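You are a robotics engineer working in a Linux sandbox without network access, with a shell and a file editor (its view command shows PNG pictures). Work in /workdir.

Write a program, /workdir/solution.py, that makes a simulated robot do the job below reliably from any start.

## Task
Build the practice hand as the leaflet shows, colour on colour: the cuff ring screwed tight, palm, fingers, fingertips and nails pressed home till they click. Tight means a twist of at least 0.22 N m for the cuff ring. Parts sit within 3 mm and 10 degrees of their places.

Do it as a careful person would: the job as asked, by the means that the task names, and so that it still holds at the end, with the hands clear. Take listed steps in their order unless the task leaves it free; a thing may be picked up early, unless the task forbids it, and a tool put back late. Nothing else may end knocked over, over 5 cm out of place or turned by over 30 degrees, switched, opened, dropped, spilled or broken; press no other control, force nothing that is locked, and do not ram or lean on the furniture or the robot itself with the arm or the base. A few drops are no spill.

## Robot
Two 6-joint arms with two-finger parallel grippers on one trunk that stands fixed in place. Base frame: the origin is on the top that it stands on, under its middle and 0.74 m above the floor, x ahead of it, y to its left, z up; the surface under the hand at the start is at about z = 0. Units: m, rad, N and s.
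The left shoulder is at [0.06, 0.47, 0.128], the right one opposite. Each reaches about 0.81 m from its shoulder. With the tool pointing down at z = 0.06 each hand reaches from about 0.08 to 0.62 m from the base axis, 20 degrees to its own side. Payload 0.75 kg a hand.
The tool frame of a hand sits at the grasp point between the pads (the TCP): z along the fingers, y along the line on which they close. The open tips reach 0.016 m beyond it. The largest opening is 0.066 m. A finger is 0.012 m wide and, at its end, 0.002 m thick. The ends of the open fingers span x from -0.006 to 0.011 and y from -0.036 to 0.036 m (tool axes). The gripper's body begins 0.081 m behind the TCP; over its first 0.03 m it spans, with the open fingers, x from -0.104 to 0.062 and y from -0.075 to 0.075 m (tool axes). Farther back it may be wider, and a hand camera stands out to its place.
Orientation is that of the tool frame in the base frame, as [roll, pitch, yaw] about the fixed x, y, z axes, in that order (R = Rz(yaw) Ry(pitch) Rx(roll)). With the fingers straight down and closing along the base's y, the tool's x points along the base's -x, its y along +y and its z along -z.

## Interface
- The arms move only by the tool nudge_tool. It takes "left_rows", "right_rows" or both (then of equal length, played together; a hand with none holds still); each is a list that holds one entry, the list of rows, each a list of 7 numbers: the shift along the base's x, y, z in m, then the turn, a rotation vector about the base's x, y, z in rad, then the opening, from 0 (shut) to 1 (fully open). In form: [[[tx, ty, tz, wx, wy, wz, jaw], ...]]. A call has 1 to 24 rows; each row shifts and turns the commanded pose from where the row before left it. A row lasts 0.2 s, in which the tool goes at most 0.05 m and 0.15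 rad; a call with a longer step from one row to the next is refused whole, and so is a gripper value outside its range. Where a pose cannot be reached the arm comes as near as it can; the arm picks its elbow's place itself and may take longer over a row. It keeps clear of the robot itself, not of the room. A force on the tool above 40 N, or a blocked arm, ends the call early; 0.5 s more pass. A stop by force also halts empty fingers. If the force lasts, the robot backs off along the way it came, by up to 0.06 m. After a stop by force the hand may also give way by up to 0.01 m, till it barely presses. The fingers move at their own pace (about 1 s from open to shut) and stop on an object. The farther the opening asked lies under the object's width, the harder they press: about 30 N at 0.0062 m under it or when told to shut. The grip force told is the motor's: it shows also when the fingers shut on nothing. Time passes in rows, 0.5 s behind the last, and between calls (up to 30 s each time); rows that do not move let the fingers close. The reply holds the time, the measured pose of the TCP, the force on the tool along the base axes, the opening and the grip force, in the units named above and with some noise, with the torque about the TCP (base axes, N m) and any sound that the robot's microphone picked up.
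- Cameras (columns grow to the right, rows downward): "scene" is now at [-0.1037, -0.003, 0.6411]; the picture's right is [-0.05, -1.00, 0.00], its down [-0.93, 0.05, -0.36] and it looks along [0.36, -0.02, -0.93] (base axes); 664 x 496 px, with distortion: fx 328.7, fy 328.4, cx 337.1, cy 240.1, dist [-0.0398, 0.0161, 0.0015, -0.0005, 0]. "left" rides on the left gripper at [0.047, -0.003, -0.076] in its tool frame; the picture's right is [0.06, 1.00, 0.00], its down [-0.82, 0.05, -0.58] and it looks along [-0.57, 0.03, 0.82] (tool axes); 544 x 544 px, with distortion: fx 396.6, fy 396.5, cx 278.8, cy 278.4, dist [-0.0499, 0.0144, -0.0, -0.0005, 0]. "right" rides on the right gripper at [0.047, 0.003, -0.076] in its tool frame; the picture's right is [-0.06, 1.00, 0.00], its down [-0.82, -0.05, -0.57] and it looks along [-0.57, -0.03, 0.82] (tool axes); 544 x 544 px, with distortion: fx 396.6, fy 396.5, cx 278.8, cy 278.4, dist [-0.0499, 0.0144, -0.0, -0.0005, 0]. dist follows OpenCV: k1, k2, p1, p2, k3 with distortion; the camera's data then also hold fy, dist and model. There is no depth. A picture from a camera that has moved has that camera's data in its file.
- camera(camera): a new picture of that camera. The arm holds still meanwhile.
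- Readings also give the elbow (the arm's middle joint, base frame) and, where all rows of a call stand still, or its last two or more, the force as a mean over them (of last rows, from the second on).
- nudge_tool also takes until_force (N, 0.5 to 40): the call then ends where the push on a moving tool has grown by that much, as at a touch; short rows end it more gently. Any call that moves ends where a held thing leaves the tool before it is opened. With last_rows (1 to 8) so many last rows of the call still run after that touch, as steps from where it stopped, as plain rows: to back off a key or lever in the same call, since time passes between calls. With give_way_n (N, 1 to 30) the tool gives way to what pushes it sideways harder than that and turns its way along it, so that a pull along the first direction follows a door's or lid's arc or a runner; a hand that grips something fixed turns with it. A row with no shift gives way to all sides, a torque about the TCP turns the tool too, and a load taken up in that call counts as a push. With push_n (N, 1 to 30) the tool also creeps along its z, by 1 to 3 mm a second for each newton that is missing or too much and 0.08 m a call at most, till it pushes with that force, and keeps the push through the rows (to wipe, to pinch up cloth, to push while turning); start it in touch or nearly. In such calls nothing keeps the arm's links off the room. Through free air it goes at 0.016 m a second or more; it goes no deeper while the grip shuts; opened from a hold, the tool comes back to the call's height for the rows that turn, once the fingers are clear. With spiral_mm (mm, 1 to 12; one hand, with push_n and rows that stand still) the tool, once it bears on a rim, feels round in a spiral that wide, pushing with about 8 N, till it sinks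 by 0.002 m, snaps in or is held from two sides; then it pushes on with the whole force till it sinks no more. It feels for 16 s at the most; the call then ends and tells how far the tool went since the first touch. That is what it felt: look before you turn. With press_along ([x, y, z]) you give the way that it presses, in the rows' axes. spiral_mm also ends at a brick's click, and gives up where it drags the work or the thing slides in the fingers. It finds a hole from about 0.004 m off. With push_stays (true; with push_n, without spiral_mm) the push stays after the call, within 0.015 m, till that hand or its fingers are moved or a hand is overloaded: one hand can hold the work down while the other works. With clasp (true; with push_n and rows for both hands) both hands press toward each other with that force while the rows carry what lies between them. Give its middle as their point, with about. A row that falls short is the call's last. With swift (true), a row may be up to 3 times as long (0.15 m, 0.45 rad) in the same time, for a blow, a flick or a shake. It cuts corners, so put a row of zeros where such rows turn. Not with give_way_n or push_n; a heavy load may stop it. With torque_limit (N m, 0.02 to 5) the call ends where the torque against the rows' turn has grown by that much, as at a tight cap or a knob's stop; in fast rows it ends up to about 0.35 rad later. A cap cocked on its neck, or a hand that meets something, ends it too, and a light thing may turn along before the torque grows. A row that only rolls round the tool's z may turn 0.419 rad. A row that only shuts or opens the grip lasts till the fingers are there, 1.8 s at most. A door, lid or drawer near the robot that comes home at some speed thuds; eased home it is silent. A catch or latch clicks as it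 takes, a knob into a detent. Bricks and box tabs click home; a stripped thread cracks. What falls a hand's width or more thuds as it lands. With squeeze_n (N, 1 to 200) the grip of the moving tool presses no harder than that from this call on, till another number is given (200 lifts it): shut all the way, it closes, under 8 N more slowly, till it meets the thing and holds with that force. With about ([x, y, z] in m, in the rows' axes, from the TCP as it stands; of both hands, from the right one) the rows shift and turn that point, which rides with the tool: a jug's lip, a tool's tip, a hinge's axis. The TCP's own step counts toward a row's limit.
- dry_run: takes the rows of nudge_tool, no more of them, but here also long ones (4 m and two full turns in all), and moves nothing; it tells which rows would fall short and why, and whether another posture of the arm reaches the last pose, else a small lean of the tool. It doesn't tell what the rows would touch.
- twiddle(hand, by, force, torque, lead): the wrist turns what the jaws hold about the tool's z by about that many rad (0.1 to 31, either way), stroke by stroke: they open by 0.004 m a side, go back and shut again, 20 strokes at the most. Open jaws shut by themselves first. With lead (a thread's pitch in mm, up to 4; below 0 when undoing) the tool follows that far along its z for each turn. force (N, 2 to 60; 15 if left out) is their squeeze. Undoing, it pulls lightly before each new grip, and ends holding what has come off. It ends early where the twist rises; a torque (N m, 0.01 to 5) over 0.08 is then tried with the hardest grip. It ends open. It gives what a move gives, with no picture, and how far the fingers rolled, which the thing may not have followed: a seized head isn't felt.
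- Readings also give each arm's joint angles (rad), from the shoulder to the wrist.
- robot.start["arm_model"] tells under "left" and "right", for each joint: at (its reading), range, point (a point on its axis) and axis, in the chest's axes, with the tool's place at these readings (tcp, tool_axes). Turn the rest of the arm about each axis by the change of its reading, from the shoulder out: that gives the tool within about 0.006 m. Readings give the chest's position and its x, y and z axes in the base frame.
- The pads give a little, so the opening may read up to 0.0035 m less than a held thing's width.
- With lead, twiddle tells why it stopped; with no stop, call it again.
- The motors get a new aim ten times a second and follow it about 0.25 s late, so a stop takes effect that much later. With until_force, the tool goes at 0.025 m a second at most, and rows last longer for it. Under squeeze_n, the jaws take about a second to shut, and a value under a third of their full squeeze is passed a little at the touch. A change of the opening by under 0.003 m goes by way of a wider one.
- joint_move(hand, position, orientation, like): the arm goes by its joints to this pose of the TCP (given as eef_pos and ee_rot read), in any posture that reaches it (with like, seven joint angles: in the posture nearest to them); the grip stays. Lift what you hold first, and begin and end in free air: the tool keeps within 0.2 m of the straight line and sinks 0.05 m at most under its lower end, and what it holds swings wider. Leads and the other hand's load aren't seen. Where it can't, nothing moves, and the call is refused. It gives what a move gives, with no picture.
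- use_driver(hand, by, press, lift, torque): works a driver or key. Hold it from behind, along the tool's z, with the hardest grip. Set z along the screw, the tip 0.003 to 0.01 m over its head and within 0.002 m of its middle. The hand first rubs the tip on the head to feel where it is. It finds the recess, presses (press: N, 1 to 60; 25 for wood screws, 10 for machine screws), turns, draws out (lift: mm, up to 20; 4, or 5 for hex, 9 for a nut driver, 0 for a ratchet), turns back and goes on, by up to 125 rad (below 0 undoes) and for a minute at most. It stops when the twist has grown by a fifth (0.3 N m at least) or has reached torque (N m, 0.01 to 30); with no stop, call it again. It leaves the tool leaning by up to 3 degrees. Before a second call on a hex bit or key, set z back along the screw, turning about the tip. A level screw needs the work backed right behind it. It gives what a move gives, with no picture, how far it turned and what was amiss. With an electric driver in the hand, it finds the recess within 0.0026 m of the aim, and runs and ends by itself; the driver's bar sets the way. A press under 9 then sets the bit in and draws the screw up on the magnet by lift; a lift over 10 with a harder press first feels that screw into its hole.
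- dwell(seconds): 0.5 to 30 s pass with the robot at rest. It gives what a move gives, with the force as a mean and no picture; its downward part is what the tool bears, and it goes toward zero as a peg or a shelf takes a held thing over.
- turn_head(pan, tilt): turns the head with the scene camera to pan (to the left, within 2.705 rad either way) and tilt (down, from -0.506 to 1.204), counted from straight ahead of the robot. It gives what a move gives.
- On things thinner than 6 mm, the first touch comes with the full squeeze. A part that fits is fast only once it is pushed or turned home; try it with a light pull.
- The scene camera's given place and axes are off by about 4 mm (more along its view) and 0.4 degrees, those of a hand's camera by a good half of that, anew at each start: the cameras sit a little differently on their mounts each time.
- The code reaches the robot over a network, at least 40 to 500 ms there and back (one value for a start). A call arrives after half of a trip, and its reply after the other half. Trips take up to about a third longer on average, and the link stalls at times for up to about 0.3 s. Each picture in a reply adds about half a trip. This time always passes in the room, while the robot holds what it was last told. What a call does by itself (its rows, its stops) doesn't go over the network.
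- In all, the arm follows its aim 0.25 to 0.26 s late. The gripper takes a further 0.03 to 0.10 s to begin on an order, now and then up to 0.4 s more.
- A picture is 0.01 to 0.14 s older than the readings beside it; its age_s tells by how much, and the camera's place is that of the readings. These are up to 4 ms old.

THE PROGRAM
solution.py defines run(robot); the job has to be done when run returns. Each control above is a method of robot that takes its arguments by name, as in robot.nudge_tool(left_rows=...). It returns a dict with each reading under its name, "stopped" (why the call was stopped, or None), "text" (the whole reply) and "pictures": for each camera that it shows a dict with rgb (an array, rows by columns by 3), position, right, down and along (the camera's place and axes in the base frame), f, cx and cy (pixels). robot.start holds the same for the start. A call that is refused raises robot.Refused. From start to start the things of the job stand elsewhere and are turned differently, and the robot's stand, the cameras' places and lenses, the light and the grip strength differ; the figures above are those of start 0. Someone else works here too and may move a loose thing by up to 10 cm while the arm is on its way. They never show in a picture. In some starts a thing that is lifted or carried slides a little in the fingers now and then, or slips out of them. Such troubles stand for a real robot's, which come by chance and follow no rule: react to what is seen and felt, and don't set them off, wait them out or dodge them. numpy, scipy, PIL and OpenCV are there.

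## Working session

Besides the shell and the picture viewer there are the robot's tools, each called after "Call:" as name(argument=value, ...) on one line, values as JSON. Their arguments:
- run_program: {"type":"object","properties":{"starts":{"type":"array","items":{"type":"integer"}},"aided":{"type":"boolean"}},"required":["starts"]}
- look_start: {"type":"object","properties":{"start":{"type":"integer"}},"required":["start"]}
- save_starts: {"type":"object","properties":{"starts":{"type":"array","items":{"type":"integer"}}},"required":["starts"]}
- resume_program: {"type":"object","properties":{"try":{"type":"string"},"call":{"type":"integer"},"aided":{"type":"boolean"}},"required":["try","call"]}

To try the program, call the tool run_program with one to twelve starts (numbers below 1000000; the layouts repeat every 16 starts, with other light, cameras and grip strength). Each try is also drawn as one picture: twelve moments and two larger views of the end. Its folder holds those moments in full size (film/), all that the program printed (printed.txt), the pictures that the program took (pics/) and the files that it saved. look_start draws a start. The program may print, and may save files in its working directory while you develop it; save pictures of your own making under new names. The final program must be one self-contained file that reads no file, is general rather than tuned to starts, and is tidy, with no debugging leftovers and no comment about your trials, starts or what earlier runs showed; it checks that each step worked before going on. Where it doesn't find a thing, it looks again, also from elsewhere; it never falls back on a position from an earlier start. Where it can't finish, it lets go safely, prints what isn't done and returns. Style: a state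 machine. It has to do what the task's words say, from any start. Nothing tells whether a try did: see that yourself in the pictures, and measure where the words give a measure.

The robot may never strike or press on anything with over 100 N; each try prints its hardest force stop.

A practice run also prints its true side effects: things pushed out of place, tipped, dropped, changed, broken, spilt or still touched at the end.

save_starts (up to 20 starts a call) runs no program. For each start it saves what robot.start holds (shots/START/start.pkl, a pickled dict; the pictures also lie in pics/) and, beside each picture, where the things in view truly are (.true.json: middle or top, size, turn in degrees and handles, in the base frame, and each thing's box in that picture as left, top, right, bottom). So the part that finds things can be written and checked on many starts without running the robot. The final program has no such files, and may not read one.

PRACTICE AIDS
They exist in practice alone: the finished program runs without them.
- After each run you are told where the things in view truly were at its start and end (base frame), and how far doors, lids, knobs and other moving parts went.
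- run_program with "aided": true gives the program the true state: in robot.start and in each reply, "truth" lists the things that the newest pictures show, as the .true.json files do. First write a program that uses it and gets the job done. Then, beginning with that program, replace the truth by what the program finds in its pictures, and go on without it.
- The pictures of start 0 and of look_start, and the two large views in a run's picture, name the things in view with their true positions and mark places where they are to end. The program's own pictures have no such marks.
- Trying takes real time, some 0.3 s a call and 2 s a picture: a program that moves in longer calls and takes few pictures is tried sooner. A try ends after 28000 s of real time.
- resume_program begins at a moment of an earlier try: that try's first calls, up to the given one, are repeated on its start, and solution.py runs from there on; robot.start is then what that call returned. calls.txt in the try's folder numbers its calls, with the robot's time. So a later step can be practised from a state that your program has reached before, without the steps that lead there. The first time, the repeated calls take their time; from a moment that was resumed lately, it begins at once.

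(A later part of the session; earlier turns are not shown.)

```bash
cd /workdir && sed -n 247,400p src/b_shape.py; cat src/c_see.py
```

```text
# ---------------------------------------------------------------- pictures

# For each stuff: hue (degrees in the log-colour plane), its tolerance, least and most
# colourfulness, least and most brightness against the table.
LOOKS = np.array([
    (0, 999, -9, 9, -9, 9),          # any
    (-38, 19, 0.16, 1.15, 0.1, 9),   # skin
    (0, 999, -9, 0.2, 0.33, 9),      # white
    (0, 999, -9, 0.28, -9, 0.6),     # dark
    (0, 999, -9, 0.22, -9, 9),       # metal
    (0, 999, -9, 9, -9, 0.55),       # hole
    (3, 22, 0.36, 9, -9, 9),         # red
    (-78, 18, 0.46, 9, 0.1, 9),      # yellow
    (-150, 38, 0.2, 9, -9, 9),       # green
    (122, 38, 0.24, 9, -9, 9),       # blue
    (54, 28, 0.26, 9, -9, 9),        # purple
    (-76, 18, 0.3, 9, -9, 9),        # gold
    (0, 999, -9, 0.28, -9, 0.4),     # jaw
], np.float32)
GAMMA = 2.0
SHAPE_ERROR = np.array([0.00012] * 3 + [0.3 * DEG] * 3 + [1, 1])


def ramp(x, width):
    return np.clip(0.5 + x / width, 0, 1)


def camera_pose(picture):
    axes = np.column_stack([picture[k] for k in ("right", "down", "along")])
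    return pose(picture["position"], Rotation.from_matrix(axes).as_matrix())


class View:
    """One picture, white-balanced. Its camera has the pose eye on a carrier."""

    def __init__(self, picture, carrier, eye):
        self.carrier, self.eye = carrier, eye
        self.f = np.array([picture["f"], picture.get("fy", picture["f"])])
        self.centre = np.array([picture["cx"], picture["cy"]])
        self.dist = np.array(picture.get("dist", np.zeros(5)), float)
        rgb = np.asarray(picture["rgb"], np.float32)[..., :3]
        self.size = np.array(rgb.shape[1::-1])
        sample = rgb[::4, ::4].reshape(-1, 3) + 1
        pale = sample[(sample.max(1) < 1.22 * sample.min(1)) & (sample.max(1) < 252)]
        bright = pale[pale.sum(1) >= 0.8 * np.percentile(pale.sum(1), 92)] if len(pale) > 200 else sample
        self.white = np.median(bright, axis=0)
        self.rgb = cv2.GaussianBlur(rgb * (200 / self.white).astype(np.float32), (0, 0), 0.6)
        self.masks = {}

    @property
    def T(self):
        return self.carrier.T @ self.eye

    def pixels(self, points):
        """Where points in the camera's frame show."""
        x, y = (points[:, :2] / np.maximum(points[:, 2:], 0.01)).T
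        k1, k2, p1, p2 = self.dist[:4]
        r = np.minimum(x * x + y * y, 2.0)
        k = 1 + k1 * r + k2 * r * r
        return self.centre + self.f * np.c_[x * k + 2 * p1 * x * y + p2 * (r + 2 * x * x),
                                            y * k + 2 * p2 * x * y + p1 * (r + 2 * y * y)]

    def project(self, points):
        return self.pixels(carry(inv(self.T), np.atleast_2d(points)))

    def rays(self, pixels):
        K = np.array([[self.f[0], 0, self.centre[0]], [0, self.f[1], self.centre[1]], [0, 0, 1]])
        xy = cv2.undistortPoints(np.array(pixels, float).reshape(-1, 1, 2), K, self.dist)[:, 0]
        rays = np.c_[xy, np.ones(len(xy))] @ self.T[:3, :3].T
        return rays / norm(rays)[:, None]

    def on_plane(self, pixels, z):
        rays = self.rays(pixels)
        return self.T[:3, 3] + rays * ((z - self.T[2, 3]) / np.minimum(rays[:, 2:], -0.02))

    def mask(self, stuff):
        if stuff not in self.masks:
            if "traits" not in self.masks:
                self.masks["traits"] = traits(self.rgb)
            self.masks[stuff] = likeness(self.masks["traits"], LOOKS[stuff])
        return self.masks[stuff]


def traits(rgb):
    logs = np.log(np.maximum(rgb, 0) + 8)
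    a, b = logs[..., 0] - logs[..., 1], logs[..., 2] - logs[..., 1]
    return np.degrees(np.arctan2(b, a)), np.hypot(a, b), rgb.mean(-1) / 200


def likeness(seen, look):
    hue, strength, light = seen
    off = np.abs((hue - look[0] + 180) % 360 - 180)
    return (ramp(look[1] - off, 10) * ramp(strength - look[2], 0.12) * ramp(look[3] - strength, 0.15)
            * ramp(light - look[4], 0.12) * ramp(look[5] - light, 0.2))


class Body:
    """A shape at a pose: in the base frame, or in the frame of what it is on (a body or a hand)."""

    def __init__(self, shape, T, on=None):
        self.shape, self.T, self.on = shape, T, on
        self.mute = False
        self.match = self.seen = 0.0

    @property
    def place(self):
        return self.T if self.on is None else self.on.place @ self.T

    @property
    def middle(self):
        return carry(self.place, self.shape.middle)

    def chain(self):
        return [self] + ([] if self.on is None else self.on.chain())

    def shift(self, step):
        self.T = nudged(self.T, step)


class Drawing:
    """The bodies as the view should show them, painted far to near."""

    def __init__(self, view, bodies):
        clouds, rows, count = [], [], 0
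        for b, body in enumerate(bodies):
            s, T = body.shape, inv(view.T) @ body.place
            eye = inv(T)[:3, 3]
            cloud = carry(T, s.points)
            facing = ((eye - s.points[s.start]) * s.normal).sum(1) >= 0
            shown = facing & (np.minimum.reduceat(cloud[:, 2], s.start) > 0.012)
            far = np.abs(s.height - eye[2]) - s.ahead - (s.stuff == JAW)
            rows.append(np.c_[far, s.start + count, s.end + count, s.stuff, s.surface_of + 1000 * b,
                              s.trust * (not body.mute), np.full(len(far), b)][shown])
            clouds.append(cloud)
            count += len(cloud)
        self.cloud = np.concatenate(clouds)
        self.uv = np.clip(view.pixels(self.cloud), -1500, 2000).astype(np.float32)
        rows = np.concatenate(rows)
        rows = np.r_[[[9, 0, 0, ANY, -1, 0, -1]], rows[np.argsort(-rows[:, 0], kind="stable")]]
        self.stuff, self.surface, self.body = rows[:, [3, 4, 6]].T.astype(int)
        self.trust = rows[:, 5]
        self.ranks = np.zeros(view.size[::-1], np.uint16)
        self.hulls = []
        fixed = np.round(self.uv * 16).astype(np.int32)
        for rank, (start, end) in enumerate(rows[1:, 1:3].astype(int).tolist(), 1):
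            hull = cv2.convexHull(self.uv[start:end], returnPoints=False)[:, 0] + start
            cv2.fillConvexPoly(self.ranks, fixed[hull], rank, 8, 4)
            if self.trust[rank] > 0 and len(hull) > 2:
                self.hulls.append((rank, hull))

    def rank_at(self, uv):
        u, v = np.round(uv).astype(int).T
        return self.ranks[np.clip(v, 0, self.ranks.shape[0] - 1), np.clip(u, 0, self.ranks.shape[1] - 1)]

    def edges(self, pitch=3.0):
        """Points along the visible edges, with their outward normals and the stuff on both sides."""
        if not self.hulls:
            return None
        a = np.concatenate([h for _, h in self.hulls])
        sizes = np.array([len(h) for _, h in self.hulls])
        following = np.arange(1, len(a) + 1)
        following[np.cumsum(sizes) - 1] -= sizes
        b, rank = a[following], np.repeat([r for r, _ in self.hulls], sizes)
        along = (self.uv[b] - self.uv[a]).astype(float)
        length = norm(along) + 1e-9
        reach = np.cumsum(length)
        at = np.arange(pitch / 2, reach[-1], pitch)
        k = np.searchsorted(reach, at)
        t = (1 - (reach[k] - at) / length[k])[:, None]
        a, b, rank = a[k], b[k], rank[k]
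        uv = self.uv[a] + t * along[k]
        normal = along[k][:, ::-1] * (1, -1) / length[k][:, None]
        inner, outer = self.rank_at(uv - 1.2 * normal), self.rank_at(uv + 1.6 * normal)
        keep = ((self.surface[inner] == self.surface[rank]) & (outer < rank)
                & (self.surface[outer] != self.surface[rank])
                & (self.stuff[self.rank_at(uv + 5 * normal)] != JAW)
                & (uv > 6).all(1) & (uv < np.array(self.ranks.shape[::-1]) - 7).all(1))
        a, b, t, rank, outer = a[keep], b[keep], t[keep], rank[keep], outer[keep]
        return dict(uv=uv[keep], normal=normal[keep], point=self.cloud[a] * (1 - t) + self.cloud[b] * t,
                    inside=self.stuff[rank], outside=self.stuff[outer], trust=self.trust[rank],
                    body=self.body[rank])


def find_edges(view, edges, reach):
    """How far along its normal each edge point truly shows (pixels), and how sure that is."""
    steps = np.arange(-reach - 3, reach + 3.1, 0.5, dtype=np.float32)
    line = edges["uv"][:, None] + steps[None, :, None] * edges["normal"][:, None]
    side = edges["normal"][:, None, ::-1] * (1, -1)
    colours = sum(cv2.remap(view.rgb, (line + k * side).astype(np.float32), None, cv2.INTER_LINEAR,
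                            borderMode=cv2.BORDER_REPLICATE) for k in (-1, 0, 1)) / 3
    n = len(steps)
    light = (np.maximum(colours, 0) / 200) ** GAMMA
    slope = norm(light[:, 7:n - 3] - light[:, 3:n - 7])
    contrast = norm(colours[:, 7:n - 3] - colours[:, 3:n - 7])[:, 1:-1]
    seen = traits(colours)
    inner = likeness(seen, LOOKS[edges["inside"]].T[..., None])
    outer = likeness(seen, LOOKS[edges["outside"]].T[..., None])
    unknown = ((edges["outside"] == ANY) & np.isin(edges["inside"], (SKIN, DARK, GOLD)))[:, None]
    outer = np.where(unknown, 1 - 0.7 * inner, outer)
    mid, before, after = slope[:, 1:-1], slope[:, :-2], slope[:, 2:]
    fits = (0.08 + 0.92 * np.maximum(inner[:, 2:n - 10], inner[:, :n - 12])) \
        * (0.08 + 0.92 * np.maximum(outer[:, 10:n - 2], outer[:, 12:]))
    score = (mid >= before) * (mid > after) * contrast ** 2 / (contrast ** 2 + 18 ** 2) * fits
    best = np.argmax(score * np.exp(-0.7 * (steps[6:-6] / reach) ** 2), axis=1)
    row = np.arange(len(best))
    mid, before, after = mid[row, best], before[row, best], after[row, best]
    offset = steps[6:-6][best] + 0.25 * np.clip((after - before) / (2 * mid - before - after + 1e-6), -1, 1)
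    return offset, score[row, best]


def pixel_gradient(view, edges):
    """Pixels along each edge's normal for a metre that its point moves in the camera's frame."""
    X = edges["point"]
    xy = X[:, :2] / X[:, 2:]
    n = edges["normal"] * view.f / X[:, 2:] * (1 + 2 * view.dist[0] * (xy ** 2).sum(1, keepdims=True))
    return np.c_[n, -(n * xy).sum(1)]


def sway_of(loose, points, moved):
    """How frames at the points shift and turn as the loose things do; moved says which thing carries which."""
    J = np.zeros((len(points), 6, 6 * len(loose)))
    for k, thing in enumerate(loose):
        place, part = thing.place, J[..., 6 * k:6 * k + 6]
        axes = place[:3, :3] @ thing.T[:3, :3].T
        part[:, :3, :3] = part[:, 3:, 3:] = axes
        part[:, :3, 3:] = np.cross(axes.T, points[:, None] - place[:3, 3]).transpose(0, 2, 1)
        part *= moved[k][:, None, None]
    return J


def fit(view, bodies, loose, prior, reaches, starts=None):
    """Moves the loose things till the bodies' edges lie on the picture's. The first of them carries
    the camera; prior is their joint covariance. Gives the whole step and the new covariance.
    Each body may show a little stouter or more askew than drawn: that says nothing of its pose."""
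    starts = starts or [thing.T for thing in loose]
    shown, size = [k for k, body in enumerate(bodies) if not body.mute], 6 * len(loose)
    moves = np.array([[thing in bodies[k].chain() for k in shown] for thing in loose], float)
    moves[0] -= 1
    H = H0 = np.eye(size + 8 * len(shown))
    H0[:size, :size] = np.linalg.inv(prior)
    for body in bodies:
        body.match = body.seen = 0.0
    for reach in reaches:
        edges = Drawing(view, bodies).edges()
        if edges is None or len(edges["uv"]) < 8:
            break
        offset, score = find_edges(view, edges, reach)
        g, owner = pixel_gradient(view, edges) @ view.T[:3, :3].T, np.searchsorted(shown, edges["body"])
        middles, skin = np.array([bodies[k].middle for k in shown]), edges["inside"] == SKIN
        stout = (edges["outside"] != edges["inside"]) * np.hypot(0.25, np.where(skin, 0.15, 0.04) * MM * norm(g))
        J = np.zeros((len(g), len(shown), 8))
        J[np.arange(len(g)), owner] = np.c_[g, np.cross(carry(view.T, edges["point"]) - middles[owner], g),
                                            stout * skin, stout * ~skin]
        J = J.reshape(len(g), -1)
        M = np.c_[np.pad(sway_of(loose, middles, moves), ((0, 0), (0, 2), (0, 0))).reshape(-1, size),
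                  np.diag(np.tile(SHAPE_ERROR, len(shown)))]
        pull = H0[:, :size] @ np.concatenate([gap(T0, thing.T) for T0, thing in zip(starts, loose)])
        left = offset
        for width in np.array([0.8, 0.5, 0.3, 0.3]) * reach:
            w = score * edges["trust"] / (1 + (left / width) ** 2) ** 2
            H = H0 + M.T @ (J.T @ (J * w[:, None])) @ M
            step = np.linalg.solve(H, pull + M.T @ (J.T @ (w * offset)))
            left = offset - J @ (M @ step)
        for k, thing in enumerate(loose):
            thing.T = nudged(thing.T, step[6 * k:6 * k + 6])
        good = np.minimum(score / 0.4, 1) * np.exp(-0.5 * (left / 0.8) ** 2)
        plain = edges["trust"] * np.where(edges["inside"] == edges["outside"], 0.25, 1)
        for k in shown:
            rows = edges["body"] == k
            bodies[k].seen = plain[rows].sum()
            bodies[k].match = (good * plain)[rows].sum() / (bodies[k].seen + 1e-6)
    return np.concatenate([gap(thing.T, T0) for T0, thing in zip(starts, loose)]), np.linalg.inv(H)[:size, :size]


def coverage(view, bodies, body, stuff):
    """The share of the body's drawn stuff that has this colour in the picture."""
    drawing = Drawing(view, bodies)
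    drawn = ((drawing.body == bodies.index(body)) & (drawing.stuff == stuff))[drawing.ranks]
    return view.mask(stuff)[drawn].sum() / (drawn.sum() + 20)


def slide(view, bodies, moving, reach):
    """The shift in the picture, up to reach pixels, that best lays the moving bodies' colours on it."""
    drawing = Drawing(view, bodies)
    stuff = drawing.stuff[drawing.ranks]
    shown = np.array([not b.mute and b in moving for b in bodies] + [False])[drawing.body][drawing.ranks]
    if shown.sum() < 20:
        return np.zeros(2), 0.0
    x, y, w, h = cv2.boundingRect(cv2.dilate(shown.astype(np.uint8), np.ones((13, 13), np.uint8)))
    stuff, shown = stuff[y:y + h, x:x + w], shown[y:y + h, x:x + w]
    total, full = 0.0, 1e-6
    for kind in np.unique(stuff[shown]):
        if kind in (ANY, METAL, HOLE) or kind == WHITE and SKIN in stuff[shown]:
            continue
        inside = ((stuff == kind) & shown).astype(np.uint8)
        around = cv2.dilate(inside, np.ones((11, 11), np.uint8)) * (stuff != kind) * (stuff != JAW)
        core = cv2.erode(inside, np.ones((15, 15), np.uint8))
        weight = 3.0 if RED <= kind <= PURPLE else 1.0 if kind != DARK else 0.5
        pattern = weight * (inside - 0.8 * core - 0.6 * around).astype(np.float32)
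        seen = cv2.copyMakeBorder(view.mask(kind), reach, reach, reach, reach, cv2.BORDER_REPLICATE)
        total = total + cv2.matchTemplate(seen[y:y + h + 2 * reach, x:x + w + 2 * reach], pattern, cv2.TM_CCORR)
        full += pattern[pattern > 0].sum()
    if np.isscalar(total):
        return np.zeros(2), 0.0
    steps = np.arange(-reach, reach + 1) / reach
    score = total / full - 0.12 * (steps[:, None] ** 2 + steps ** 2)
    v, u = np.unravel_index(np.argmax(score), score.shape)
    return np.array([u - reach, v - reach], float), total[v, u] / full
```

```bash
cd /workdir && cat src/d_arm.py src/e_world.py
```

```text
# ---------------------------------------------------------------- the arms

UPPER_ARM = np.array([0.05955, 0.0, 0.3])
FOREARM, HAND = 0.3, 0.2
LOWEST = np.array([-3.05, -1.81, 0.04, -3.05, 0.15, -3.05])
HIGHEST = np.array([3.05, 1.22, 3.1, 3.05, 2.199, 3.05])
STIFFNESS = np.array([43.0, 265.0, 227.0, 10.0, 37.0, 10.4])       # N m per rad
SAG = np.array([0.0, 2.23, 2.12, 12.0, 8.8, 0.0]) * DEG            # per metre that the hand's weight has as a lever
SLACK = np.array([0.31, 0.04, 0.02, 0.1, 0.08, 0.32]) * DEG        # what a joint's friction holds back without load
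OPENING = 0.066
DOWN = np.diag([-1.0, 1.0, -1.0])


class Trouble(Exception):
    """A step did not go as planned."""


class Unreachable(Trouble):
    """No way leads there."""


def links(shoulder, q):
    """The tool's pose, and a point on each joint's axis and that axis."""
    waist = rot_z(q[..., 0])
    upper = waist @ rot_y(q[..., 1])
    fore = upper @ rot_y(q[..., 2]) @ rot_z(q[..., 3])
    tool = fore @ rot_y(q[..., 4]) @ rot_z(q[..., 5])
    elbow = shoulder + upper @ UPPER_ARM
    wrist = elbow + FOREARM * fore[..., 2]
    root = shoulder + 0 * elbow
    return (pose(wrist + HAND * tool[..., 2], tool), np.stack([root, root, elbow, wrist, wrist, wrist], -2),
            np.stack([waist[..., 2], waist[..., 1], waist[..., 1], fore[..., 2], fore[..., 1], tool[..., 2]], -2))


def jacobian(shoulder, q, point):
    _, points, axes = links(shoulder, q)
    return np.r_[np.cross(axes, point - points).T, axes.T]


def joints_for(shoulder, T):
    """The joint angles for one pose or many; NaN where the arm is too short."""
    R = T[..., :3, :3]
    w = T[..., :3, 3] - HAND * R[..., 2] - shoulder
    waist, out = np.arctan2(w[..., 1], w[..., 0]), np.hypot(w[..., 0], w[..., 1])
    upper, crook = norm(UPPER_ARM), np.arctan2(UPPER_ARM[0], UPPER_ARM[2])
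    c = ((w * w).sum(-1) - upper ** 2 - FOREARM ** 2) / (2 * upper * FOREARM)
    bend = np.arccos(np.where(np.abs(c) < 1, c, np.nan))
    lift = np.arctan2(out, w[..., 2]) - np.arctan2(FOREARM * np.sin(bend), upper + FOREARM * np.cos(bend))
    cw, sw, cp, sp = np.cos(waist), np.sin(waist), np.cos(lift + bend), np.sin(lift + bend)
    x, y, z = (np.einsum("...i,...ij->...j", np.stack(axis, -1), R)
               for axis in ((cw * cp, sw * cp, -sp), (-sw, cw, 0 * cw), (cw * sp, sw * sp, cp)))
    return np.stack([waist, lift - crook, bend + crook, np.arctan2(y[..., 2], x[..., 2]),
                     np.arccos(np.clip(z[..., 2], -1, 1)), np.arctan2(z[..., 1], -z[..., 0])], -1)


def lag_of(q):
    """How far the command must lead the joints against the arm's weight, and how much more against friction."""
    T, points, _ = links(np.zeros(3), q)
    sag = SAG * jacobian(np.zeros(3), q, points[3] + 0.03 * T[:3, 2])[2]
    return sag, SLACK + 0.64 * np.abs(sag)


def leeway(q):
    """How far the joints are from their limits, a stretched elbow counting as one."""
    return np.nan_to_num(np.minimum(np.minimum(q - LOWEST, HIGHEST - q).min(-1), q[..., 2] - 0.5), nan=-9)


class Belief:
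    """The joint covariance of all that is estimated. Each owner holds its own mean and can shift it."""

    def __init__(self):
        self.slots, self.P = {}, np.zeros((0, 0))

    def reset(self, owner, spread):
        if owner not in self.slots:
            self.slots[owner] = slice(len(self.P), len(self.P) + len(spread))
            self.P = np.pad(self.P, (0, len(spread)))
        self.fade(owner, np.zeros(len(spread)), spread)

    def drop(self, owner):
        slot = self.slots.pop(owner)
        self.P = np.delete(np.delete(self.P, slot, 0), slot, 1)
        size = slot.stop - slot.start
        self.slots = {other: s if s.start < slot.start else slice(s.start - size, s.stop - size)
                      for other, s in self.slots.items()}

    def fade(self, owner, keep, spread):
        slot = self.slots[owner]
        self.P[slot] *= keep[:, None]
        self.P[:, slot] *= keep
        self.P[slot, slot] += covariance(spread)

    def loosen(self, owner, spread):
        self.fade(owner, np.ones(len(spread)), spread)

    def spread(self, owner):
        return np.sqrt(np.diag(self.P)[self.slots[owner]])

    def map(self, owners):
        """How the owners' poses follow from the state."""
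        G = np.zeros((6 * len(owners), len(self.P)))
        for k, owner in enumerate(owners):
            G[6 * k:6 * k + 6, self.slots[owner]] = owner.sway()
        return G

    def learn(self, G, prior, step, posterior):
        gain = np.linalg.solve(prior, G @ self.P).T
        self.P -= gain @ (prior - posterior) @ gain.T
        self.P = (self.P + self.P.T) / 2
        change = gain @ step
        for owner, slot in self.slots.items():
            owner.shift(change[slot])


def covariance(spread):
    spread = np.asarray(spread, float)
    return np.diag(spread ** 2) if spread.ndim == 1 else spread


class Ears:
    """Counts the clicks of parts going home and the pops of parts coming loose."""

    def __init__(self):
        self.clicks = self.pops = 0

    @property
    def holding(self):
        return self.clicks - self.pops

    def listen(self, reply):
        for heard in re.findall(r"heard: (.*)", reply["text"]):
            self.clicks += len(re.findall(r"\b(snap|click)", heard))
            self.pops += len(re.findall(r"\bpop", heard))
        return reply


class Arm:
    """One arm. T is the true pose of its jaws: the readings, with the errors learnt so far."""

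    PLAY = 0.12 * DEG

    def __init__(self, robot, side, belief, ears):
        self.robot, self.side, self.belief, self.ears = robot, side, belief, ears
        start = robot.start
        self.shoulder = np.array(start["chest position"]) + start["arm_model"][side]["point"][1]
        self.unlearn()
        self.bias, self.jaw, self.held, self.q, self.aim = np.zeros(6), 1.0, None, None, None
        self.jaws, self.refusals = Body(None, np.eye(4), self), []
        self.take(start)
        self.eye = inv(self.told) @ camera_pose(start["pictures"][side])

    def unlearn(self):
        self.offsets, self.play, self.flange = np.zeros(6), np.zeros(6), pose([0.0016, 0.0009, 0.001])
        self.belief.reset(self, np.r_[np.array([1.5, 1, 1, 3.5, 2, 3]) * DEG, [self.PLAY] * 6,
                                      [1.2 * MM] * 3, [0.25 * DEG] * 3])

    @property
    def place(self):
        return self.T

    def chain(self):
        return [self]

    def shift(self, step):
        self.offsets, self.play = self.offsets + step[:6], self.play + step[6:12]
        self.flange = nudged(self.flange, step[12:])
        self.T = self.pose_at(self.q)

    def sway(self):
        J = jacobian(self.shoulder, self.q + self.offsets, self.T[:3, 3])
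        return np.c_[J, J, np.kron(np.eye(2), self.T[:3, :3])]

    def pose_at(self, q):
        return links(self.shoulder, q + self.offsets + self.play)[0] @ self.flange

    def joints_at(self, T):
        """The joint readings at which the jaws truly have this pose."""
        return joints_for(self.shoulder, T @ inv(self.flange)) - self.offsets - self.play

    def take(self, reply):
        self.reply = reply
        self.force, self.torque = np.array(reply[self.side + "_wrist_force"]), np.array(reply[self.side + "_torque"])
        self.width = reply[self.side + "_grip_width"]
        self.jaws.shape = jaws_shape(self.width)
        turn = Rotation.from_euler("xyz", reply[self.side + "_ee_rot"]).as_matrix()
        self.is_at(pose(reply[self.side + "_eef_pos"], turn))

    def is_at(self, told):
        self.told = told
        q = joints_for(self.shoulder, told)
        if np.isnan(q).any():
            q = self.q
        if self.q is not None:
            keep = np.exp(-np.abs(q - self.q).max() / 0.15 - 0.01)
            self.play = self.play * keep
            self.belief.fade(self, np.r_[np.ones(6), [keep] * 6, np.ones(6)],
                             np.r_[[0.02 * DEG * (1 - keep)] * 6, [self.PLAY * np.sqrt(1 - keep ** 2)] * 6, np.zeros(6)])
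        self.q = q
        self.T = self.pose_at(q)

    def call(self, tool, **arguments):
        self.take(self.ears.listen(getattr(self.robot, tool)(**arguments)))

    def sync(self):
        """Sets the command to a known pose: the one at which the arm stays where it is."""
        self.aim, self.bias = self.q + lag_of(self.q)[0], np.zeros(6)
        T = links(self.shoulder, self.aim)[0]
        try:
            self.call("joint_move", hand=self.side, position=T[:3, 3].tolist(),
                      orientation=Rotation.from_matrix(T[:3, :3]).as_euler("xyz").tolist(),
                      like=self.reply[self.side + "_joint angles"])
        except self.robot.Refused:
            pass

    def send(self, rows, **options):
        """False if the torque limit ended the rows; any other stop is trouble."""
        for k in range(0, len(rows), 24):
            self.call("nudge_tool", **{self.side + "_rows": [np.array(rows[k:k + 24]).tolist()]}, **options)
            stop, text = self.reply["stopped"], self.reply["text"]
            if stop or "would meet" in text:
                self.aim = self.q.copy()
                if "now the measured one" not in text:
                    self.sync()
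                if not stop:
                    self.refusals.append(self.q)
                    raise Unreachable(f"the {self.side} arm would meet the robot")
                if "torque" not in stop:
                    raise Trouble(f"the {self.side} arm was stopped: {stop}")
                return False
        return True

    def command(self, aims, jaw=None, pace=1.0, rest=0, **options):
        """Takes the command through these joint angles."""
        self.jaw = self.jaw if jaw is None else jaw
        rows = []
        for a, b in zip([self.aim] + list(aims), aims):
            count = 1
            while True:
                poses = links(self.shoulder, np.linspace(a, b, count + 1))[0]
                steps = np.array([gap(B, A) for A, B in zip(poses, poses[1:])])
                over = max(norm(steps[:, :3]).max() / 0.047, norm(steps[:, 3:]).max() / 0.143,
                           np.abs(b - a).max() / count / 0.2) / pace
                if over <= 1:
                    break
                count = int(np.ceil(count * over))
            rows += [np.r_[step, self.jaw] for step in steps]
        self.aim = np.array(aims[-1])
        return self.send(rows + [np.r_[np.zeros(6), self.jaw]] * rest, **options)

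    def follow(self, path, free=True, **options):
        """Takes the joints through these readings, with the command ahead of their friction and sag.
        What error is left after moves through free air, as from a load, is learnt as a bias."""
        sag, slack = lag_of(self.q)
        aims, lead = [], np.clip((self.aim - self.q - sag - self.bias) / slack, -1, 1)
        for last, q in zip([self.q] + list(path), path):
            way, (sag, slack) = np.clip((q - last) / (0.12 * DEG), -1, 1), lag_of(q)
            lead = lead + np.abs(way) * (np.sign(way) - lead)
            aims.append(q + sag + self.bias + lead * slack)
        self.command(aims, **options)
        if free and np.abs(self.q - q).max() < 1.5 * DEG:
            self.bias = self.bias + 0.25 * (q - self.q) * (np.abs(way) == 1)

    def line(self, T, pitch=0.02):
        """Joint readings along the straight way to T."""
        step = gap(T, self.T)
        count = int(np.ceil(max(norm(step[:3]) / pitch, norm(step[3:]) / (5 * pitch), 1)))
        return [self.joints_at(nudged(self.T, step * k / count)) for k in range(1, count + 1)]

    def go(self, T, pitch=0.02, **options):
        path = self.line(T, pitch)
        if leeway(np.array(path)).min() < -0.1:
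            raise Unreachable(f"the {self.side} arm is at the end of a joint")
        self.follow(path, **options)

    def settle(self, T, point, tolerance, tries):
        """Repeats a move till this point of the tool is at its place. False if it stays far off."""
        def error():
            return norm((carry(T, point) - carry(self.T, point)) * (1, 1, 0.4))

        for _ in range(tries):
            if error() > tolerance:
                self.go(T)
        return error() < 0.0025

    def give(self, point, force):
        """How far each soft joint gives under a force at the point."""
        return jacobian(self.shoulder, self.q, point)[:3].T @ force / STIFFNESS

    def push(self, point, force, back=(0, 0)):
        """Adds this force at the point, and the one that brings the point back sideways by so much."""
        J = jacobian(self.shoulder, self.q, point)[:2]
        self.command([self.aim + self.give(point, force + np.r_[np.linalg.solve(J / STIFFNESS @ J.T, back), 0])])

    def relax(self, bearing=0.0):
        """Takes all force off the tool, but for so many newtons downward."""
        self.command([self.q + lag_of(self.q)[0] + self.bias + self.give(self.T[:3, 3], -bearing * UP)])

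    def roll(self, angle, sink=0.0, **options):
        """Turns the last joint alone (clockwise, looking along the fingers), going down a little."""
        aim = joints_for(self.shoulder, shifted(links(self.shoulder, self.aim)[0], -sink * UP))
        return self.command([np.r_[aim[:5], self.aim[5] + angle]], **options)

    def grip(self, width):
        self.jaw = min(width / OPENING, 1.0)
        self.send([np.r_[np.zeros(6), self.jaw]] * 2)

    def picture(self):
        reply = self.ears.listen(self.robot.camera(camera=self.side))
        return View(reply["pictures"][self.side], self, self.eye)
# ---------------------------------------------------------------- what is where

# Spreads of a pose: three of its place, three of its turn.
STANDING = np.array([0.006, 0.006, 0.0002, 0.15 * DEG, 0.15 * DEG, 4 * DEG])
LYING = np.array([0.006, 0.006, 0.0012, 5 * DEG, 5 * DEG, 5 * DEG])
SEATED = np.array([0.0002, 0.0002, 0.0002, 0.3 * DEG, 0.3 * DEG, 1.5 * DEG])
UNCLICKED = np.array([0.0004, 0.0004, 0.0015, 2 * DEG, 2 * DEG, 2 * DEG])
CAMERA_ERROR = np.array([0.0001] * 3 + [0.05 * DEG] * 3)
GOOD_MATCH = 0.5
STEPS = [["wrist"], ["ring"], ["palm"]] + [[f"{colour} {kind}" for colour in COLOURS] for kind in ("finger", "tip", "nail")]
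PARTS = [name for step in STEPS for name in step]
CLICKING = PARTS[2:]


@lru_cache(None)
def shape_of(name, covered=()):
    colour, _, kind = name.rpartition(" ")
    if kind == "leaflet":
        return leaflet_shape()
    if kind == "board":
        return board_shape(colour == "nail")
    if colour:
        return dict(finger=finger_shape, tip=tip_shape, nail=nail_shape)[kind](colour, covered)
    return dict(base=base_shape, wrist=wrist_shape, ring=ring_shape, palm=palm_shape)[kind](covered)


def seat_of(name):
    """The part that this one goes on, and its pose there."""
    colour, _, kind = name.rpartition(" ")
    if kind == "wrist":
        return "base", pose([0, 0, DIM["base"][3] * MM])
    if kind == "ring":
        return "base", pose([0, 0, 0.019])
    if kind == "palm":
        return "wrist", pose(np.array([-0.65, 0, DIM["wrist"][8] + 0.25]) * MM)
    if kind == "finger":
        x, z, _ = DIM[colour + " stub"]
        return "palm", pose(np.array([x, 0, z + 0.2]) * MM)
    if kind == "tip":
        x, z = DIM[colour + " finger"][2:]
        return colour + " finger", pose(np.array([x, 0, z]) * MM)
    _, _, z, _, _, y = DIM[colour + " tip"]
    return colour + " tip", pose(np.array([0, -y, z]) * MM)


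def slot_of(k):
    """The pose of a nail in one of the board's slots."""
    pitch, row, top = DIM["nail board"]
    return pose(np.array([(k - 2) * pitch, row, top]) * MM)


class Thing(Body):
    def __init__(self, name, T=None, on=None):
        super().__init__(shape_of(name), T, on)
        self.name = name
        self.colour, _, self.kind = name.rpartition(" ")

    @staticmethod
    def sway():
        return np.eye(6)

    @property
    def least_match(self):
        """The jaws shade what they hold, and a board has few clear edges."""
        return 0.42 if isinstance(self.on, Arm) or self.kind == "board" else 0.6 if self.kind == "base" else GOOD_MATCH

    def shows(self, view, bodies):
        """Whether the last fit has found it. The gloss on a nail blurs its edges, so there its colour counts too."""
        hue = 0.4 * coverage(view, bodies, self, PAINT[self.colour]) if self.kind == "nail" else 0
        return self.seen >= 8 and self.match + hue >= self.least_match


class Head:
    """The scene camera. T is its true pose, as far as the things found with the hands' cameras tell."""

    def __init__(self, robot):
        self.robot, self.T = robot, camera_pose(robot.start["pictures"]["scene"])

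    @property
    def place(self):
        return self.T

    def picture(self):
        return View(self.robot.camera(camera="scene")["pictures"]["scene"], self, np.eye(4))


class World:
    """The things found so far. The arms also keep clear of strangers (posts where something stands that is not
    known yet) and of ghosts (the places on the hand of parts that have gone missing from there)."""

    def __init__(self, robot):
        self.robot, self.belief, self.ears, self.things, self.strangers = robot, Belief(), Ears(), {}, []
        self.arms, self.head = [Arm(robot, side, self.belief, self.ears) for side in ("left", "right")], Head(robot)
        self.table, self.base_home, self.ghosts = None, None, {}

    def __getitem__(self, name):
        return self.things[name]

    def put(self, name, T, spread, on=None):
        thing = self.things.setdefault(name, Thing(name))
        thing.T, thing.on = T, on
        self.ghosts.pop(name, None)
        self.belief.reset(thing, spread)
        self.dress()
        return thing

    def forget(self, thing):
        self.ghosts.update({other.name: blocks_of(other.shape, other.place) for other in self.riders(thing)
                            if thing.name in PARTS and self.is_seated(thing.name)})
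        for other in self.riders(thing):
            del self.things[other.name]
            self.belief.drop(other)
        self.dress()

    def riders(self, thing):
        """The thing and all that is on it."""
        return [other for other in self.things.values() if thing in other.chain()]

    def dress(self):
        """Leaves out of each shape the pegs and tabs that are hidden in another thing."""
        for thing in self.things.values():
            hidden = [other.name for other in self.things.values() if other.on is thing]
            thing.shape = shape_of(thing.name, tuple(hidden + ["tab"] * (thing.kind == "nail" and isinstance(thing.on, Thing))))

    def is_seated(self, name):
        return name in self.things and getattr(self[name].on, "name", None) == seat_of(name)[0]

    @property
    def clicks_owed(self):
        """How many of the parts that have been put on are not clicked home, by what was heard."""
        return sum(map(self.is_seated, CLICKING)) - self.ears.holding

    def is_fast(self, thing):
        """Whether the thing is part of the hand and nothing of that has been heard to come loose."""
        return thing.name in PARTS and self.is_seated(thing.name) and self.is_seated("palm") and self.clicks_owed <= 0

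    def find_jaws(self, arm):
        """Measures where the camera sits between the jaws."""
        view = arm.picture()
        fit(view, [arm.jaws], [arm, arm.jaws], covariance([1e-6] * 6 + [0.002] * 3 + [0.004] * 3), (14, 10, 6, 4, 3, 2))
        if arm.jaws.match > 0.3:
            arm.eye = inv(arm.jaws.T) @ arm.eye
        arm.jaws.T, arm.jaws.mute = np.eye(4), True

    def in_sight(self, view, farthest=0.45):
        seen = []
        for thing in self.things.values():
            x = carry(inv(view.T), thing.middle)
            radius = norm(thing.shape.high - thing.shape.low) / 2
            if np.abs(x[:2]).max() < radius + 0.72 * x[2] + 0.02 and norm(x) < farthest + radius:
                seen.append(thing)
        return seen

    def backdrop(self, view, leave_out=()):
        """What the view shows, as bodies that only hide others."""
        bodies = [thing for thing in self.in_sight(view) if thing not in leave_out] + [view.carrier.jaws]
        for body in bodies:
            body.mute = True
        return bodies

    def look(self, view, subjects=(), alone=False):
        """Learns from a hand's picture, or alone from the subjects and what is joined to them.
        False, with nothing learnt, if a subject does not show as it should."""
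        arm, bodies, roots = view.carrier, self.backdrop(view), [subject.chain()[-1] for subject in subjects]
        things = [thing for thing in bodies[:-1] if not alone or thing.chain()[-1] in roots]
        if any(subject not in things for subject in subjects):
            return False
        loose = [arm] + [t for t in self.things.values() if any(t in thing.chain() for thing in things)]
        G = self.belief.map(loose)
        prior = G @ self.belief.P @ G.T + covariance(np.r_[CAMERA_ERROR, np.full(len(G) - 6, 1e-5)])
        starts = [thing.T for thing in loose]
        for subject in subjects:
            subject.mute = False
        left = line_up(view, bodies, loose, prior, subjects)
        reach = min(2.5 * max((blur(view, loose, left, subject) for subject in subjects), default=0), 24)
        if reach > 9:
            _, left = fit(view, bodies, loose, prior, (reach, 0.7 * reach, 0.5 * reach), starts)
        for thing in things:
            in_other_hand = isinstance(thing.chain()[-1], Arm) and thing.chain()[-1] is not arm
            thing.mute = thing not in subjects and (
                thing.kind == "leaflet" or in_other_hand or blur(view, loose, left, thing) > 7)
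        fit(view, bodies, loose, prior, (8, 5, 3), starts)
        for thing in things:
            thing.mute = thing not in subjects and thing.match < GOOD_MATCH
        step, posterior = fit(view, bodies, loose, prior, (2.5, 2), starts)
        shows = [subject.shows(view, bodies) for subject in subjects]
        for thing, T in zip(loose, starts):
            thing.T = T
        if not all(shows):
            return False
        self.belief.learn(G, prior, step, posterior)
        return True

    def doubt(self, thing, other):
        """The things that carry these two, their covariance, and how the one's origin moves against the other."""
        loose = list(dict.fromkeys(thing.chain() + other.chain()))
        G = self.belief.map(loose)
        moved = np.array([[(t in thing.chain()) - (t in other.chain())] for t in loose])
        return G, G @ self.belief.P @ G.T + 1e-12 * np.eye(len(G)), sway_of(loose, thing.place[None, :3, 3], moved)[0]

    def touch(self, thing, other, error, spread):
        """Learns from a touch that the thing is lower against the other than thought, by so much."""
        G, prior, J = self.doubt(thing, other)
        gain = prior @ J[2] / (J[2] @ prior @ J[2] + spread ** 2)
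        self.belief.learn(G, prior, -gain * error, prior - np.outer(gain, J[2] @ prior))


def pixel_sway(view, loose, thing, point):
    """How a point of the thing moves in the picture as the loose things do."""
    uv = view.project(np.r_[[point], point + 1e-4 * np.eye(3)])
    moved = np.array([[(other in thing.chain()) - (k == 0)] for k, other in enumerate(loose)])
    return (uv[1:] - uv[0]).T / 1e-4 @ sway_of(loose, point[None], moved)[0, :3]


def widest(J, prior):
    return np.sqrt(np.linalg.eigvalsh(J @ prior @ J.T)[-1])


def blur(view, loose, prior, thing):
    """By how many pixels the ends of the thing may be off."""
    ends = carry(thing.place, thing.shape.middle + np.outer((-0.4, 0.4), thing.shape.high - thing.shape.low))
    return max(widest(pixel_sway(view, loose, thing, end), prior) for end in ends)


def line_up(view, bodies, loose, prior, subjects):
    """A first, coarse step: each subject that may be far off is slid onto its colours. Gives the doubt left."""
    starts, step = [thing.T for thing in loose], np.zeros(len(prior))
    for subject in subjects:
        J = pixel_sway(view, loose, subject, subject.middle)
        if widest(J, prior) > 3.5:
            shift, score = slide(view, bodies, [subject], int(min(3 * widest(J, prior) + 4, 90)))
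            if score > 0.35:
                gain = prior @ J.T @ np.linalg.inv(J @ prior @ J.T + 2.0 ** 2 * np.eye(2))
                step, prior = step + gain @ shift, prior - gain @ J @ prior
                for k, thing in enumerate(loose):
                    thing.T = nudged(starts[k], step[6 * k:6 * k + 6])
    return prior
```

```bash
cd /workdir && cat src/f_space.py; cat src/i_move.py
```

```text
# ---------------------------------------------------------------- keeping clear

PLENTY = 0.03           # room beyond this is not measured
WIDE_BERTH = 0.016      # the room kept while travelling
PARKED = np.array([0.0, -0.3, 1.5, 0.0, 1.8, 0.0])
TIGHTEST = -0.003       # the margins may be used up by this much where there is no other way


def packed(x0, x1, y0, y1, z0, z1, radius=16):
    """Balls (middle, radius) that fill a box."""
    axes = [np.linspace(a + 0.8 * radius, b - 0.8 * radius, int(np.ceil((b - a) / (1.7 * radius))))
            for a, b in ((x0, x1), (y0, y1), (z0, z1))]
    middles = np.stack(np.meshgrid(*axes), -1).reshape(-1, 3)
    return np.c_[middles, np.full(len(middles), radius)] * MM


GRIPPER = np.r_[packed(-30, 26, -75, 75, -111, -84), np.array([(52, 0, -83, 12)]) * MM,
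                packed(-102, -50, -24, 24, -136, -88), packed(-60, -20, -20, 20, -150, -110, 24),
                np.array([(0, 0, z, 36) for z in (-130, -160, -195)]) * MM]


def shut_jaw():
    table, points = np.array(DIM["jaw"]), []
    for z in (15.6, 10, 4, -3, -10, -19, -29, -40, -52, -66):
        x0, x1, inner, outer = (np.interp(-z, -table[:, 0], column) for column in table.T[1:])
        points += [(x, y, z) for x in (x0, (x0 + x1) / 2, x1) for y in (inner, outer)]
    return np.array(points) * MM


SHUT_JAW = shut_jaw()


def jaw_points(width):
    """Points all over both jaws, for one opening or many."""
    points = SHUT_JAW + np.asarray(width)[..., None, None] * (0, 0.5, 0)
    return np.concatenate([points, points * (1, -1, 1)], -2)


def limb_balls(joints):
    """Middles and radii of balls along the upper arm and the forearm."""
    shoulder, elbow, wrist = (joints[..., k, None, :] for k in (0, 2, 3))
    up, out = np.array([0.55, 0.75, 1.0])[:, None], np.arange(1, 8)[:, None] / 8
    return (np.concatenate([shoulder + up * (elbow - shoulder), elbow + out * (wrist - elbow)], -2),
            np.array([45, 45, 62, 50, 36, 36, 38, 40, 38, 40]) * MM)


def from_segment(points, a, b):
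    t = np.clip(((points - a) * (b - a)).sum(-1) / ((b - a) ** 2).sum(-1), 0, 1)
    return norm(points - a - t[..., None] * (b - a))


def blocks_of(shape, T):
    return [(T @ pose(block[:3]), block[3:6], block[6]) for block in shape.blocks]


def post(x, y, radius, low, high):
    return pose([x, y, (low + high) / 2]), (radius, radius, (high - low) / 2), radius


class Obstacles:
    """Blocks with rounded upright edges, each given by its pose, half sizes and that radius."""

    def __init__(self, blocks):
        T = np.array([block[0] for block in blocks])
        half, self.radius = np.array([block[1] for block in blocks]), np.array([block[2] for block in blocks])
        self.turn, self.core = T[:, :3, :3], half - self.radius[:, None] * (1, 1, 0)
        self.origin = np.einsum("ki,kij->kj", T[:, :3, 3], self.turn)
        extent = np.einsum("kij,kj->ki", np.abs(self.turn), half)
        self.low, self.high = T[:, :3, 3] - extent, T[:, :3, 3] + extent

    def room(self, points, radii, plenty=PLENTY):
        """For each set of balls, the least gap to a block."""
        reach = np.max(radii) + plenty
        near = (points.min(1)[:, None] - reach < self.high) & (points.max(1)[:, None] + reach > self.low)
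        room, pairs = np.full(len(points), plenty), np.argwhere(near.all(-1))
        for start in range(0, len(pairs), 1000):
            n, k = pairs[start:start + 1000].T
            x, y, z = np.moveaxis(np.abs(points[n] @ self.turn[k] - self.origin[k, None]) - self.core[k, None], -1, 0)
            flat = outside(x, y) - self.radius[k, None]
            np.minimum.at(room, n, (outside(flat, z) - radii).min(1))
        return room

    def hand_room(self, T, widths):
        room = self.room(carry(T, GRIPPER[:, :3]), GRIPPER[:, 3] + 0.004)
        for width in widths:
            room = np.minimum(room, self.room(carry(T, jaw_points(width)), 0.001))
        return room


def outside(a, b):
    return np.sqrt(np.maximum(a, 0) ** 2 + np.maximum(b, 0) ** 2) + np.minimum(np.maximum(a, b), 0)


def furniture(world):
    """The table, the camera's pole and the arms' feet, with the margin that the robot itself keeps."""
    blocks = [(pose([0.2, 0, -0.1]), (2, 2, 0.1), 0), (pose([-0.06, 0, 0.25], rot_y(-19 * DEG)), (0.034, 0.034, 0.42), 0.034),
              post(0, 0, 0.062, 0, 0.05), post(0.006, 0, 0.044, 0, 0.1)]
    for arm in world.arms:
        x, y, _ = arm.shoulder
        blocks += [post(x, y, 0.12, 0, 0.09), post(x, y, 0.085, 0, 0.175),
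                   (pose([x - 0.12, y, 0.04]), (0.09, 0.085, 0.04), 0.01)]
    return blocks


class Space(Obstacles):
    """The room that one arm has, with what it holds, among all but the things left out.
    Unless it is to move at once, the other arm will be parked by then."""

    def __init__(self, world, arm, leave_out=(), more=(), load=None, at_once=False):
        self.arm, self.load = arm, None
        blocks = furniture(world) + list(more) + world.strangers + sum(world.ghosts.values(), [])
        for thing in world.things.values():
            if thing not in leave_out and arm not in thing.chain():
                blocks += blocks_of(thing.shape, thing.place)
        for other in world.arms:
            if other is not arm:
                T, joints, _ = links(other.shoulder, other.q + other.offsets if at_once else PARKED)
                balls = np.r_[np.column_stack(limb_balls(joints)), np.c_[carry(T, GRIPPER[:, :3]), GRIPPER[:, 3]],
                              [np.r_[carry(T, (0, 0, -0.035)), 0.055]]]
                blocks += [post(x, y, r, z - r, z + r) for x, y, z, r in balls]
        super().__init__(blocks)
        if load is not None:
            points = carry(load.T, load.shape.points)
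            self.load = points[np.unique(np.round(points / 0.008), axis=0, return_index=True)[1]]

    def room_at(self, q, widths):
        """The room at each of these joint readings, with the jaws open by each of the widths."""
        arm = self.arm
        T, joints, _ = links(arm.shoulder, q + arm.offsets)
        T = T @ arm.flange
        middles, radii = limb_balls(joints)
        room = np.minimum(self.hand_room(T, widths), self.room(middles, radii + 0.004))
        if self.load is not None:
            room = np.minimum(room, self.room(carry(T, self.load), 0.001))
        balls, radii = carry(T, GRIPPER[:-3, :3]), GRIPPER[:-3, 3]
        shoulder, elbow, wrist = (joints[:, k, None] for k in (0, 2, 3))
        own = np.minimum(from_segment(balls, shoulder, elbow) - 0.045, from_segment(balls, elbow, wrist) - 0.036)
        return np.min([room, 3 * (own - radii).min(1)] + [sweep(q, refused) - 0.012 for refused in arm.refusals], 0)

    def strain(self, poses, widths):
        """How awkward each way is: it leads through the poses in the first axis. Infinite if there is none."""
        shape = poses[0].shape[:-2]
        widths = np.array([np.broadcast_to(width, shape).ravel() for width in widths])
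        q = self.arm.joints_at(np.reshape(poses, (len(poses), -1, 4, 4)))
        free = leeway(q).min(0)
        room = np.where((free > -0.02) & (np.ptp(q, axis=0).max(-1) < 1.2), PLENTY, -1)
        for stage in q:
            left = room > TIGHTEST
            if left.any():
                room[left] = np.minimum(room[left], self.room_at(stage[left], widths[:, left]))
        cost = (pinch(room) + 1.5 * np.clip(1 - free / 0.25, 0, 1) ** 2 + 12 * np.clip(0.75 - free / 0.08, 0, 1)
                + 0.4 * np.sin(np.nan_to_num(q[0, :, 3])) ** 2)
        return cost.reshape(shape)

    def free_roll(self, T):
        """The ends of the longest roll that the open hand can make at this pose, as joint readings, or None."""
        q = np.tile(self.arm.joints_at(T), (59, 1))
        q[:, 5] = np.linspace(-2.9, 2.9, len(q))
        if leeway(q).min() < 0.02:
            return None
        blocked = np.flatnonzero(np.r_[True, self.room_at(q, [OPENING]) < 0.003, True])
        k = np.diff(blocked).argmax()
        return q[[blocked[k], blocked[k + 1] - 2]] if np.diff(blocked)[k] > 6 else None

    def clear(self, a, b, width, ends=()):
        """Whether the way from a to b keeps a wide berth, or a narrower one near the tight ends."""
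        q = np.linspace(a, b, int(sweep(a, b) / 0.014) + 2)
        needed = np.full(len(q), WIDE_BERTH)
        for end, room in ends:
            needed = np.minimum(needed, room - 0.002 + 0.08 * sweep(q, end))
        return (self.room_at(q, [width]) >= needed).all()

    def way_out(self, q, width):
        """Joint readings along the best straight way from a tight place into the open, never getting tighter."""
        T, far = self.arm.pose_at(q), np.arange(0, 0.1, 0.005)
        ways = np.array([UP, UP - T[:3, 2], -T[:3, 2]] + [UP + 0.4 * level(a) for a in np.arange(6) * 60 * DEG])
        paths = self.arm.joints_at(shifted(T, far[:, None] * (ways / norm(ways)[:, None])[:, None]))
        room = self.room_at(np.nan_to_num(paths).reshape(-1, 6), [width]).reshape(len(ways), -1)
        room = np.minimum(room, 0.75 * WIDE_BERTH)
        fine = (room > room[:, :1] - 0.001) & (leeway(paths) > -0.05) & (np.abs(paths - q).max(-1) < 0.8)
        merit = np.where(np.cumprod(fine, 1), room - 0.03 * far, -1)
        way, end = np.unravel_index(merit.argmax(), merit.shape)
        return list(paths[way, end:0:-5][::-1])

    def route(self, start, goal, width):
        """Joint readings that lead from start to goal round everything, or None."""
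        leaving, arriving = self.way_out(start, width), self.way_out(goal, width)[::-1] + [goal]
        between = self.open_route(([start] + leaving)[-1], arriving[0], width)
        return between and leaving + between + arriving[1:]

    def open_route(self, start, goal, width):
        ends = list(zip((start, goal), self.room_at(np.array([start, goal]), [width])))
        if self.clear(start, goal, width, ends):
            return [goal]
        random, nodes = np.random.default_rng(0), []
        for q in (start, goal):
            T = self.arm.pose_at(q)
            nodes += [self.arm.joints_at(shifted(T, far * (share * UP - (1 - share) * T[:3, 2])))
                      for far in (0.03, 0.07, 0.12, 0.2) for share in (0, 0.5, 1)]
            nodes += [np.r_[q[0], lift, elbow, q[3:]] for lift, elbow in ((-0.5, 1.7), (-0.1, 1.2), (-0.8, 1.5))]
        for count in (30, 150):
            nodes = np.array(nodes)
            nodes = nodes[leeway(nodes) > 0]
            a, b = nodes[random.integers(len(nodes), size=(2, count))]
            nodes = np.r_[nodes, a + random.random((count, 6)) * (b - a) + random.normal(size=(count, 6)) * 0.12]
            nodes = nodes[leeway(nodes) > 0]
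            path = self.search(np.r_[[start, goal], nodes[self.room_at(nodes, [width]) > 0.3 * WIDE_BERTH]], width, ends)
            if path:
                return path
        return None

    def search(self, nodes, width, ends):
        """The shortest way from the first node to the second; links are checked only once they are wanted."""
        lengths, checked = sweep(nodes[:, None], nodes) + 0.08, set()
        for _ in range(250):
            before = dijkstra(lengths, indices=1, return_predecessors=True)[1]
            if before[0] < 0:
                break
            path = [0]
            while path[-1] != 1:
                path.append(before[path[-1]])
            for a, b in zip(path, path[1:]):
                if (a, b) not in checked and not self.clear(nodes[a], nodes[b], width, ends):
                    lengths[a, b] = lengths[b, a] = np.inf
                    break
                checked.add((a, b))
            else:
                return list(nodes[path[1:]])
        return None


def pinch(room):
    cost = 3 * np.clip(1 - room / 0.007, 0, 1) ** 2 + 0.4 * np.clip(1 - room / 0.02, 0, 1)
    return np.where(room > TIGHTEST, cost + 10 * np.minimum(room, 0) / TIGHTEST, np.inf)


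def sweep(a, b):
    """Roughly how far the hand's farthest point goes between two sets of joint angles."""
    return norm((a - b) * (0.55, 0.55, 0.45, 0.2, 0.22, 0.11))
# ---------------------------------------------------------------- getting about

SIGHT = np.array([-0.44, 0.0, 0.9])         # a line of sight between the open jaws, in the tool's frame


def travel(world, arm, goal, jaw=None):
    """Takes the arm round everything to these joint readings."""
    if leeway(goal) < -0.05:
        raise Unreachable(f"the {arm.side} arm does not reach there")
    width = arm.width if jaw is None else max(arm.width, jaw * OPENING)
    for _ in range(3):
        path = Space(world, arm, load=arm.held, at_once=True).route(arm.q, goal, width)
        if path is None:
            raise Unreachable(f"the {arm.side} arm finds no free way")
        arm.follow([q for q in path for _ in range(2)][:-1], jaw=jaw, pace=0.75)
        if np.abs(arm.q - goal).max() < 2.5 * DEG:
            return
        arm.sync()
    raise Trouble(f"the {arm.side} arm does not get where it should")


def is_parked(arm):
    return np.abs(arm.q - PARKED).max() < 0.1


def park(world, arm):
    if not is_parked(arm):
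        travel(world, arm, PARKED)


def withdraw(world, arm):
    """Opens the jaws a little and takes them back from whatever they are at."""
    if is_parked(arm):
        return
    arm.relax()
    arm.grip(loosened(arm.width))
    ways = [back_off(arm.T, 0.04), shifted(arm.T, 0.04 * UP), shifted(arm.T, -0.04 * arm.T[:3, 2])]
    strain = Space(world, arm, at_once=True).strain([np.array(ways)], [arm.width])
    if strain.min() < np.inf:
        arm.go(ways[strain.argmin()], pace=0.4)


def take_turn(world, arm):
    """One arm works at a time."""
    for other in world.arms:
        if other is not arm:
            park(world, other)


def viewpoint(world, point, distance, arms, shun=(), leave_out=()):
    """An arm and its joint readings for a clear look at the point, not from the bearings to be shunned."""
    bearing, lean, far = (a.ravel() for a in np.meshgrid(BEARINGS[::2], np.array([0, 10, 22, 35]) * DEG,
                                                         distance * np.array([1, 1.2, 1.5])))
    turn, best = leaning(bearing, lean), (np.inf, None, None)
    for arm in arms:
        space = Space(world, arm)
        eye = point - far[:, None] * (turn @ SIGHT)
        T = pose(eye - turn @ arm.eye[:3, 3], turn)
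        q = arm.joints_at(T)
        cost = (space.strain([T, shifted(T, -0.015 * UP)], [OPENING]) + 3 * np.abs(lean - 10 * DEG)
                + 5 * (far / distance - 1) + 0.8 * np.nan_to_num(sweep(q, arm.q)) + 1.5 * is_parked(arm))
        ray = np.linspace(np.broadcast_to(point, eye.shape), eye, 12, axis=1)[:, 2:]
        cost += 3 * (Space(world, arm, leave_out).room(ray, 0.012) < 0)
        for seen in shun:
            cost += 4 * np.clip(1 - np.abs(wrap(bearing - seen)) / (100 * DEG), 0, 1)
        if cost.min() < best[0]:
            best = cost.min(), arm, q[cost.argmin()]
    if best[1] is None:
        raise Unreachable("no arm can look there")
    return best[1:]


def look_at(world, point, distance, arms=None, shun=(), leave_out=()):
    shun = list(shun)
    for _ in range(3):
        arm, q = viewpoint(world, point, distance, arms or world.arms, shun, leave_out)
        try:
            take_turn(world, arm)
            travel(world, arm, q, jaw=1.0)
            return arm.picture()
        except Unreachable:
            shun.append(heading((arm.pose_at(q) @ arm.eye)[:3, 2]))
    raise Unreachable("no arm can look there")
```

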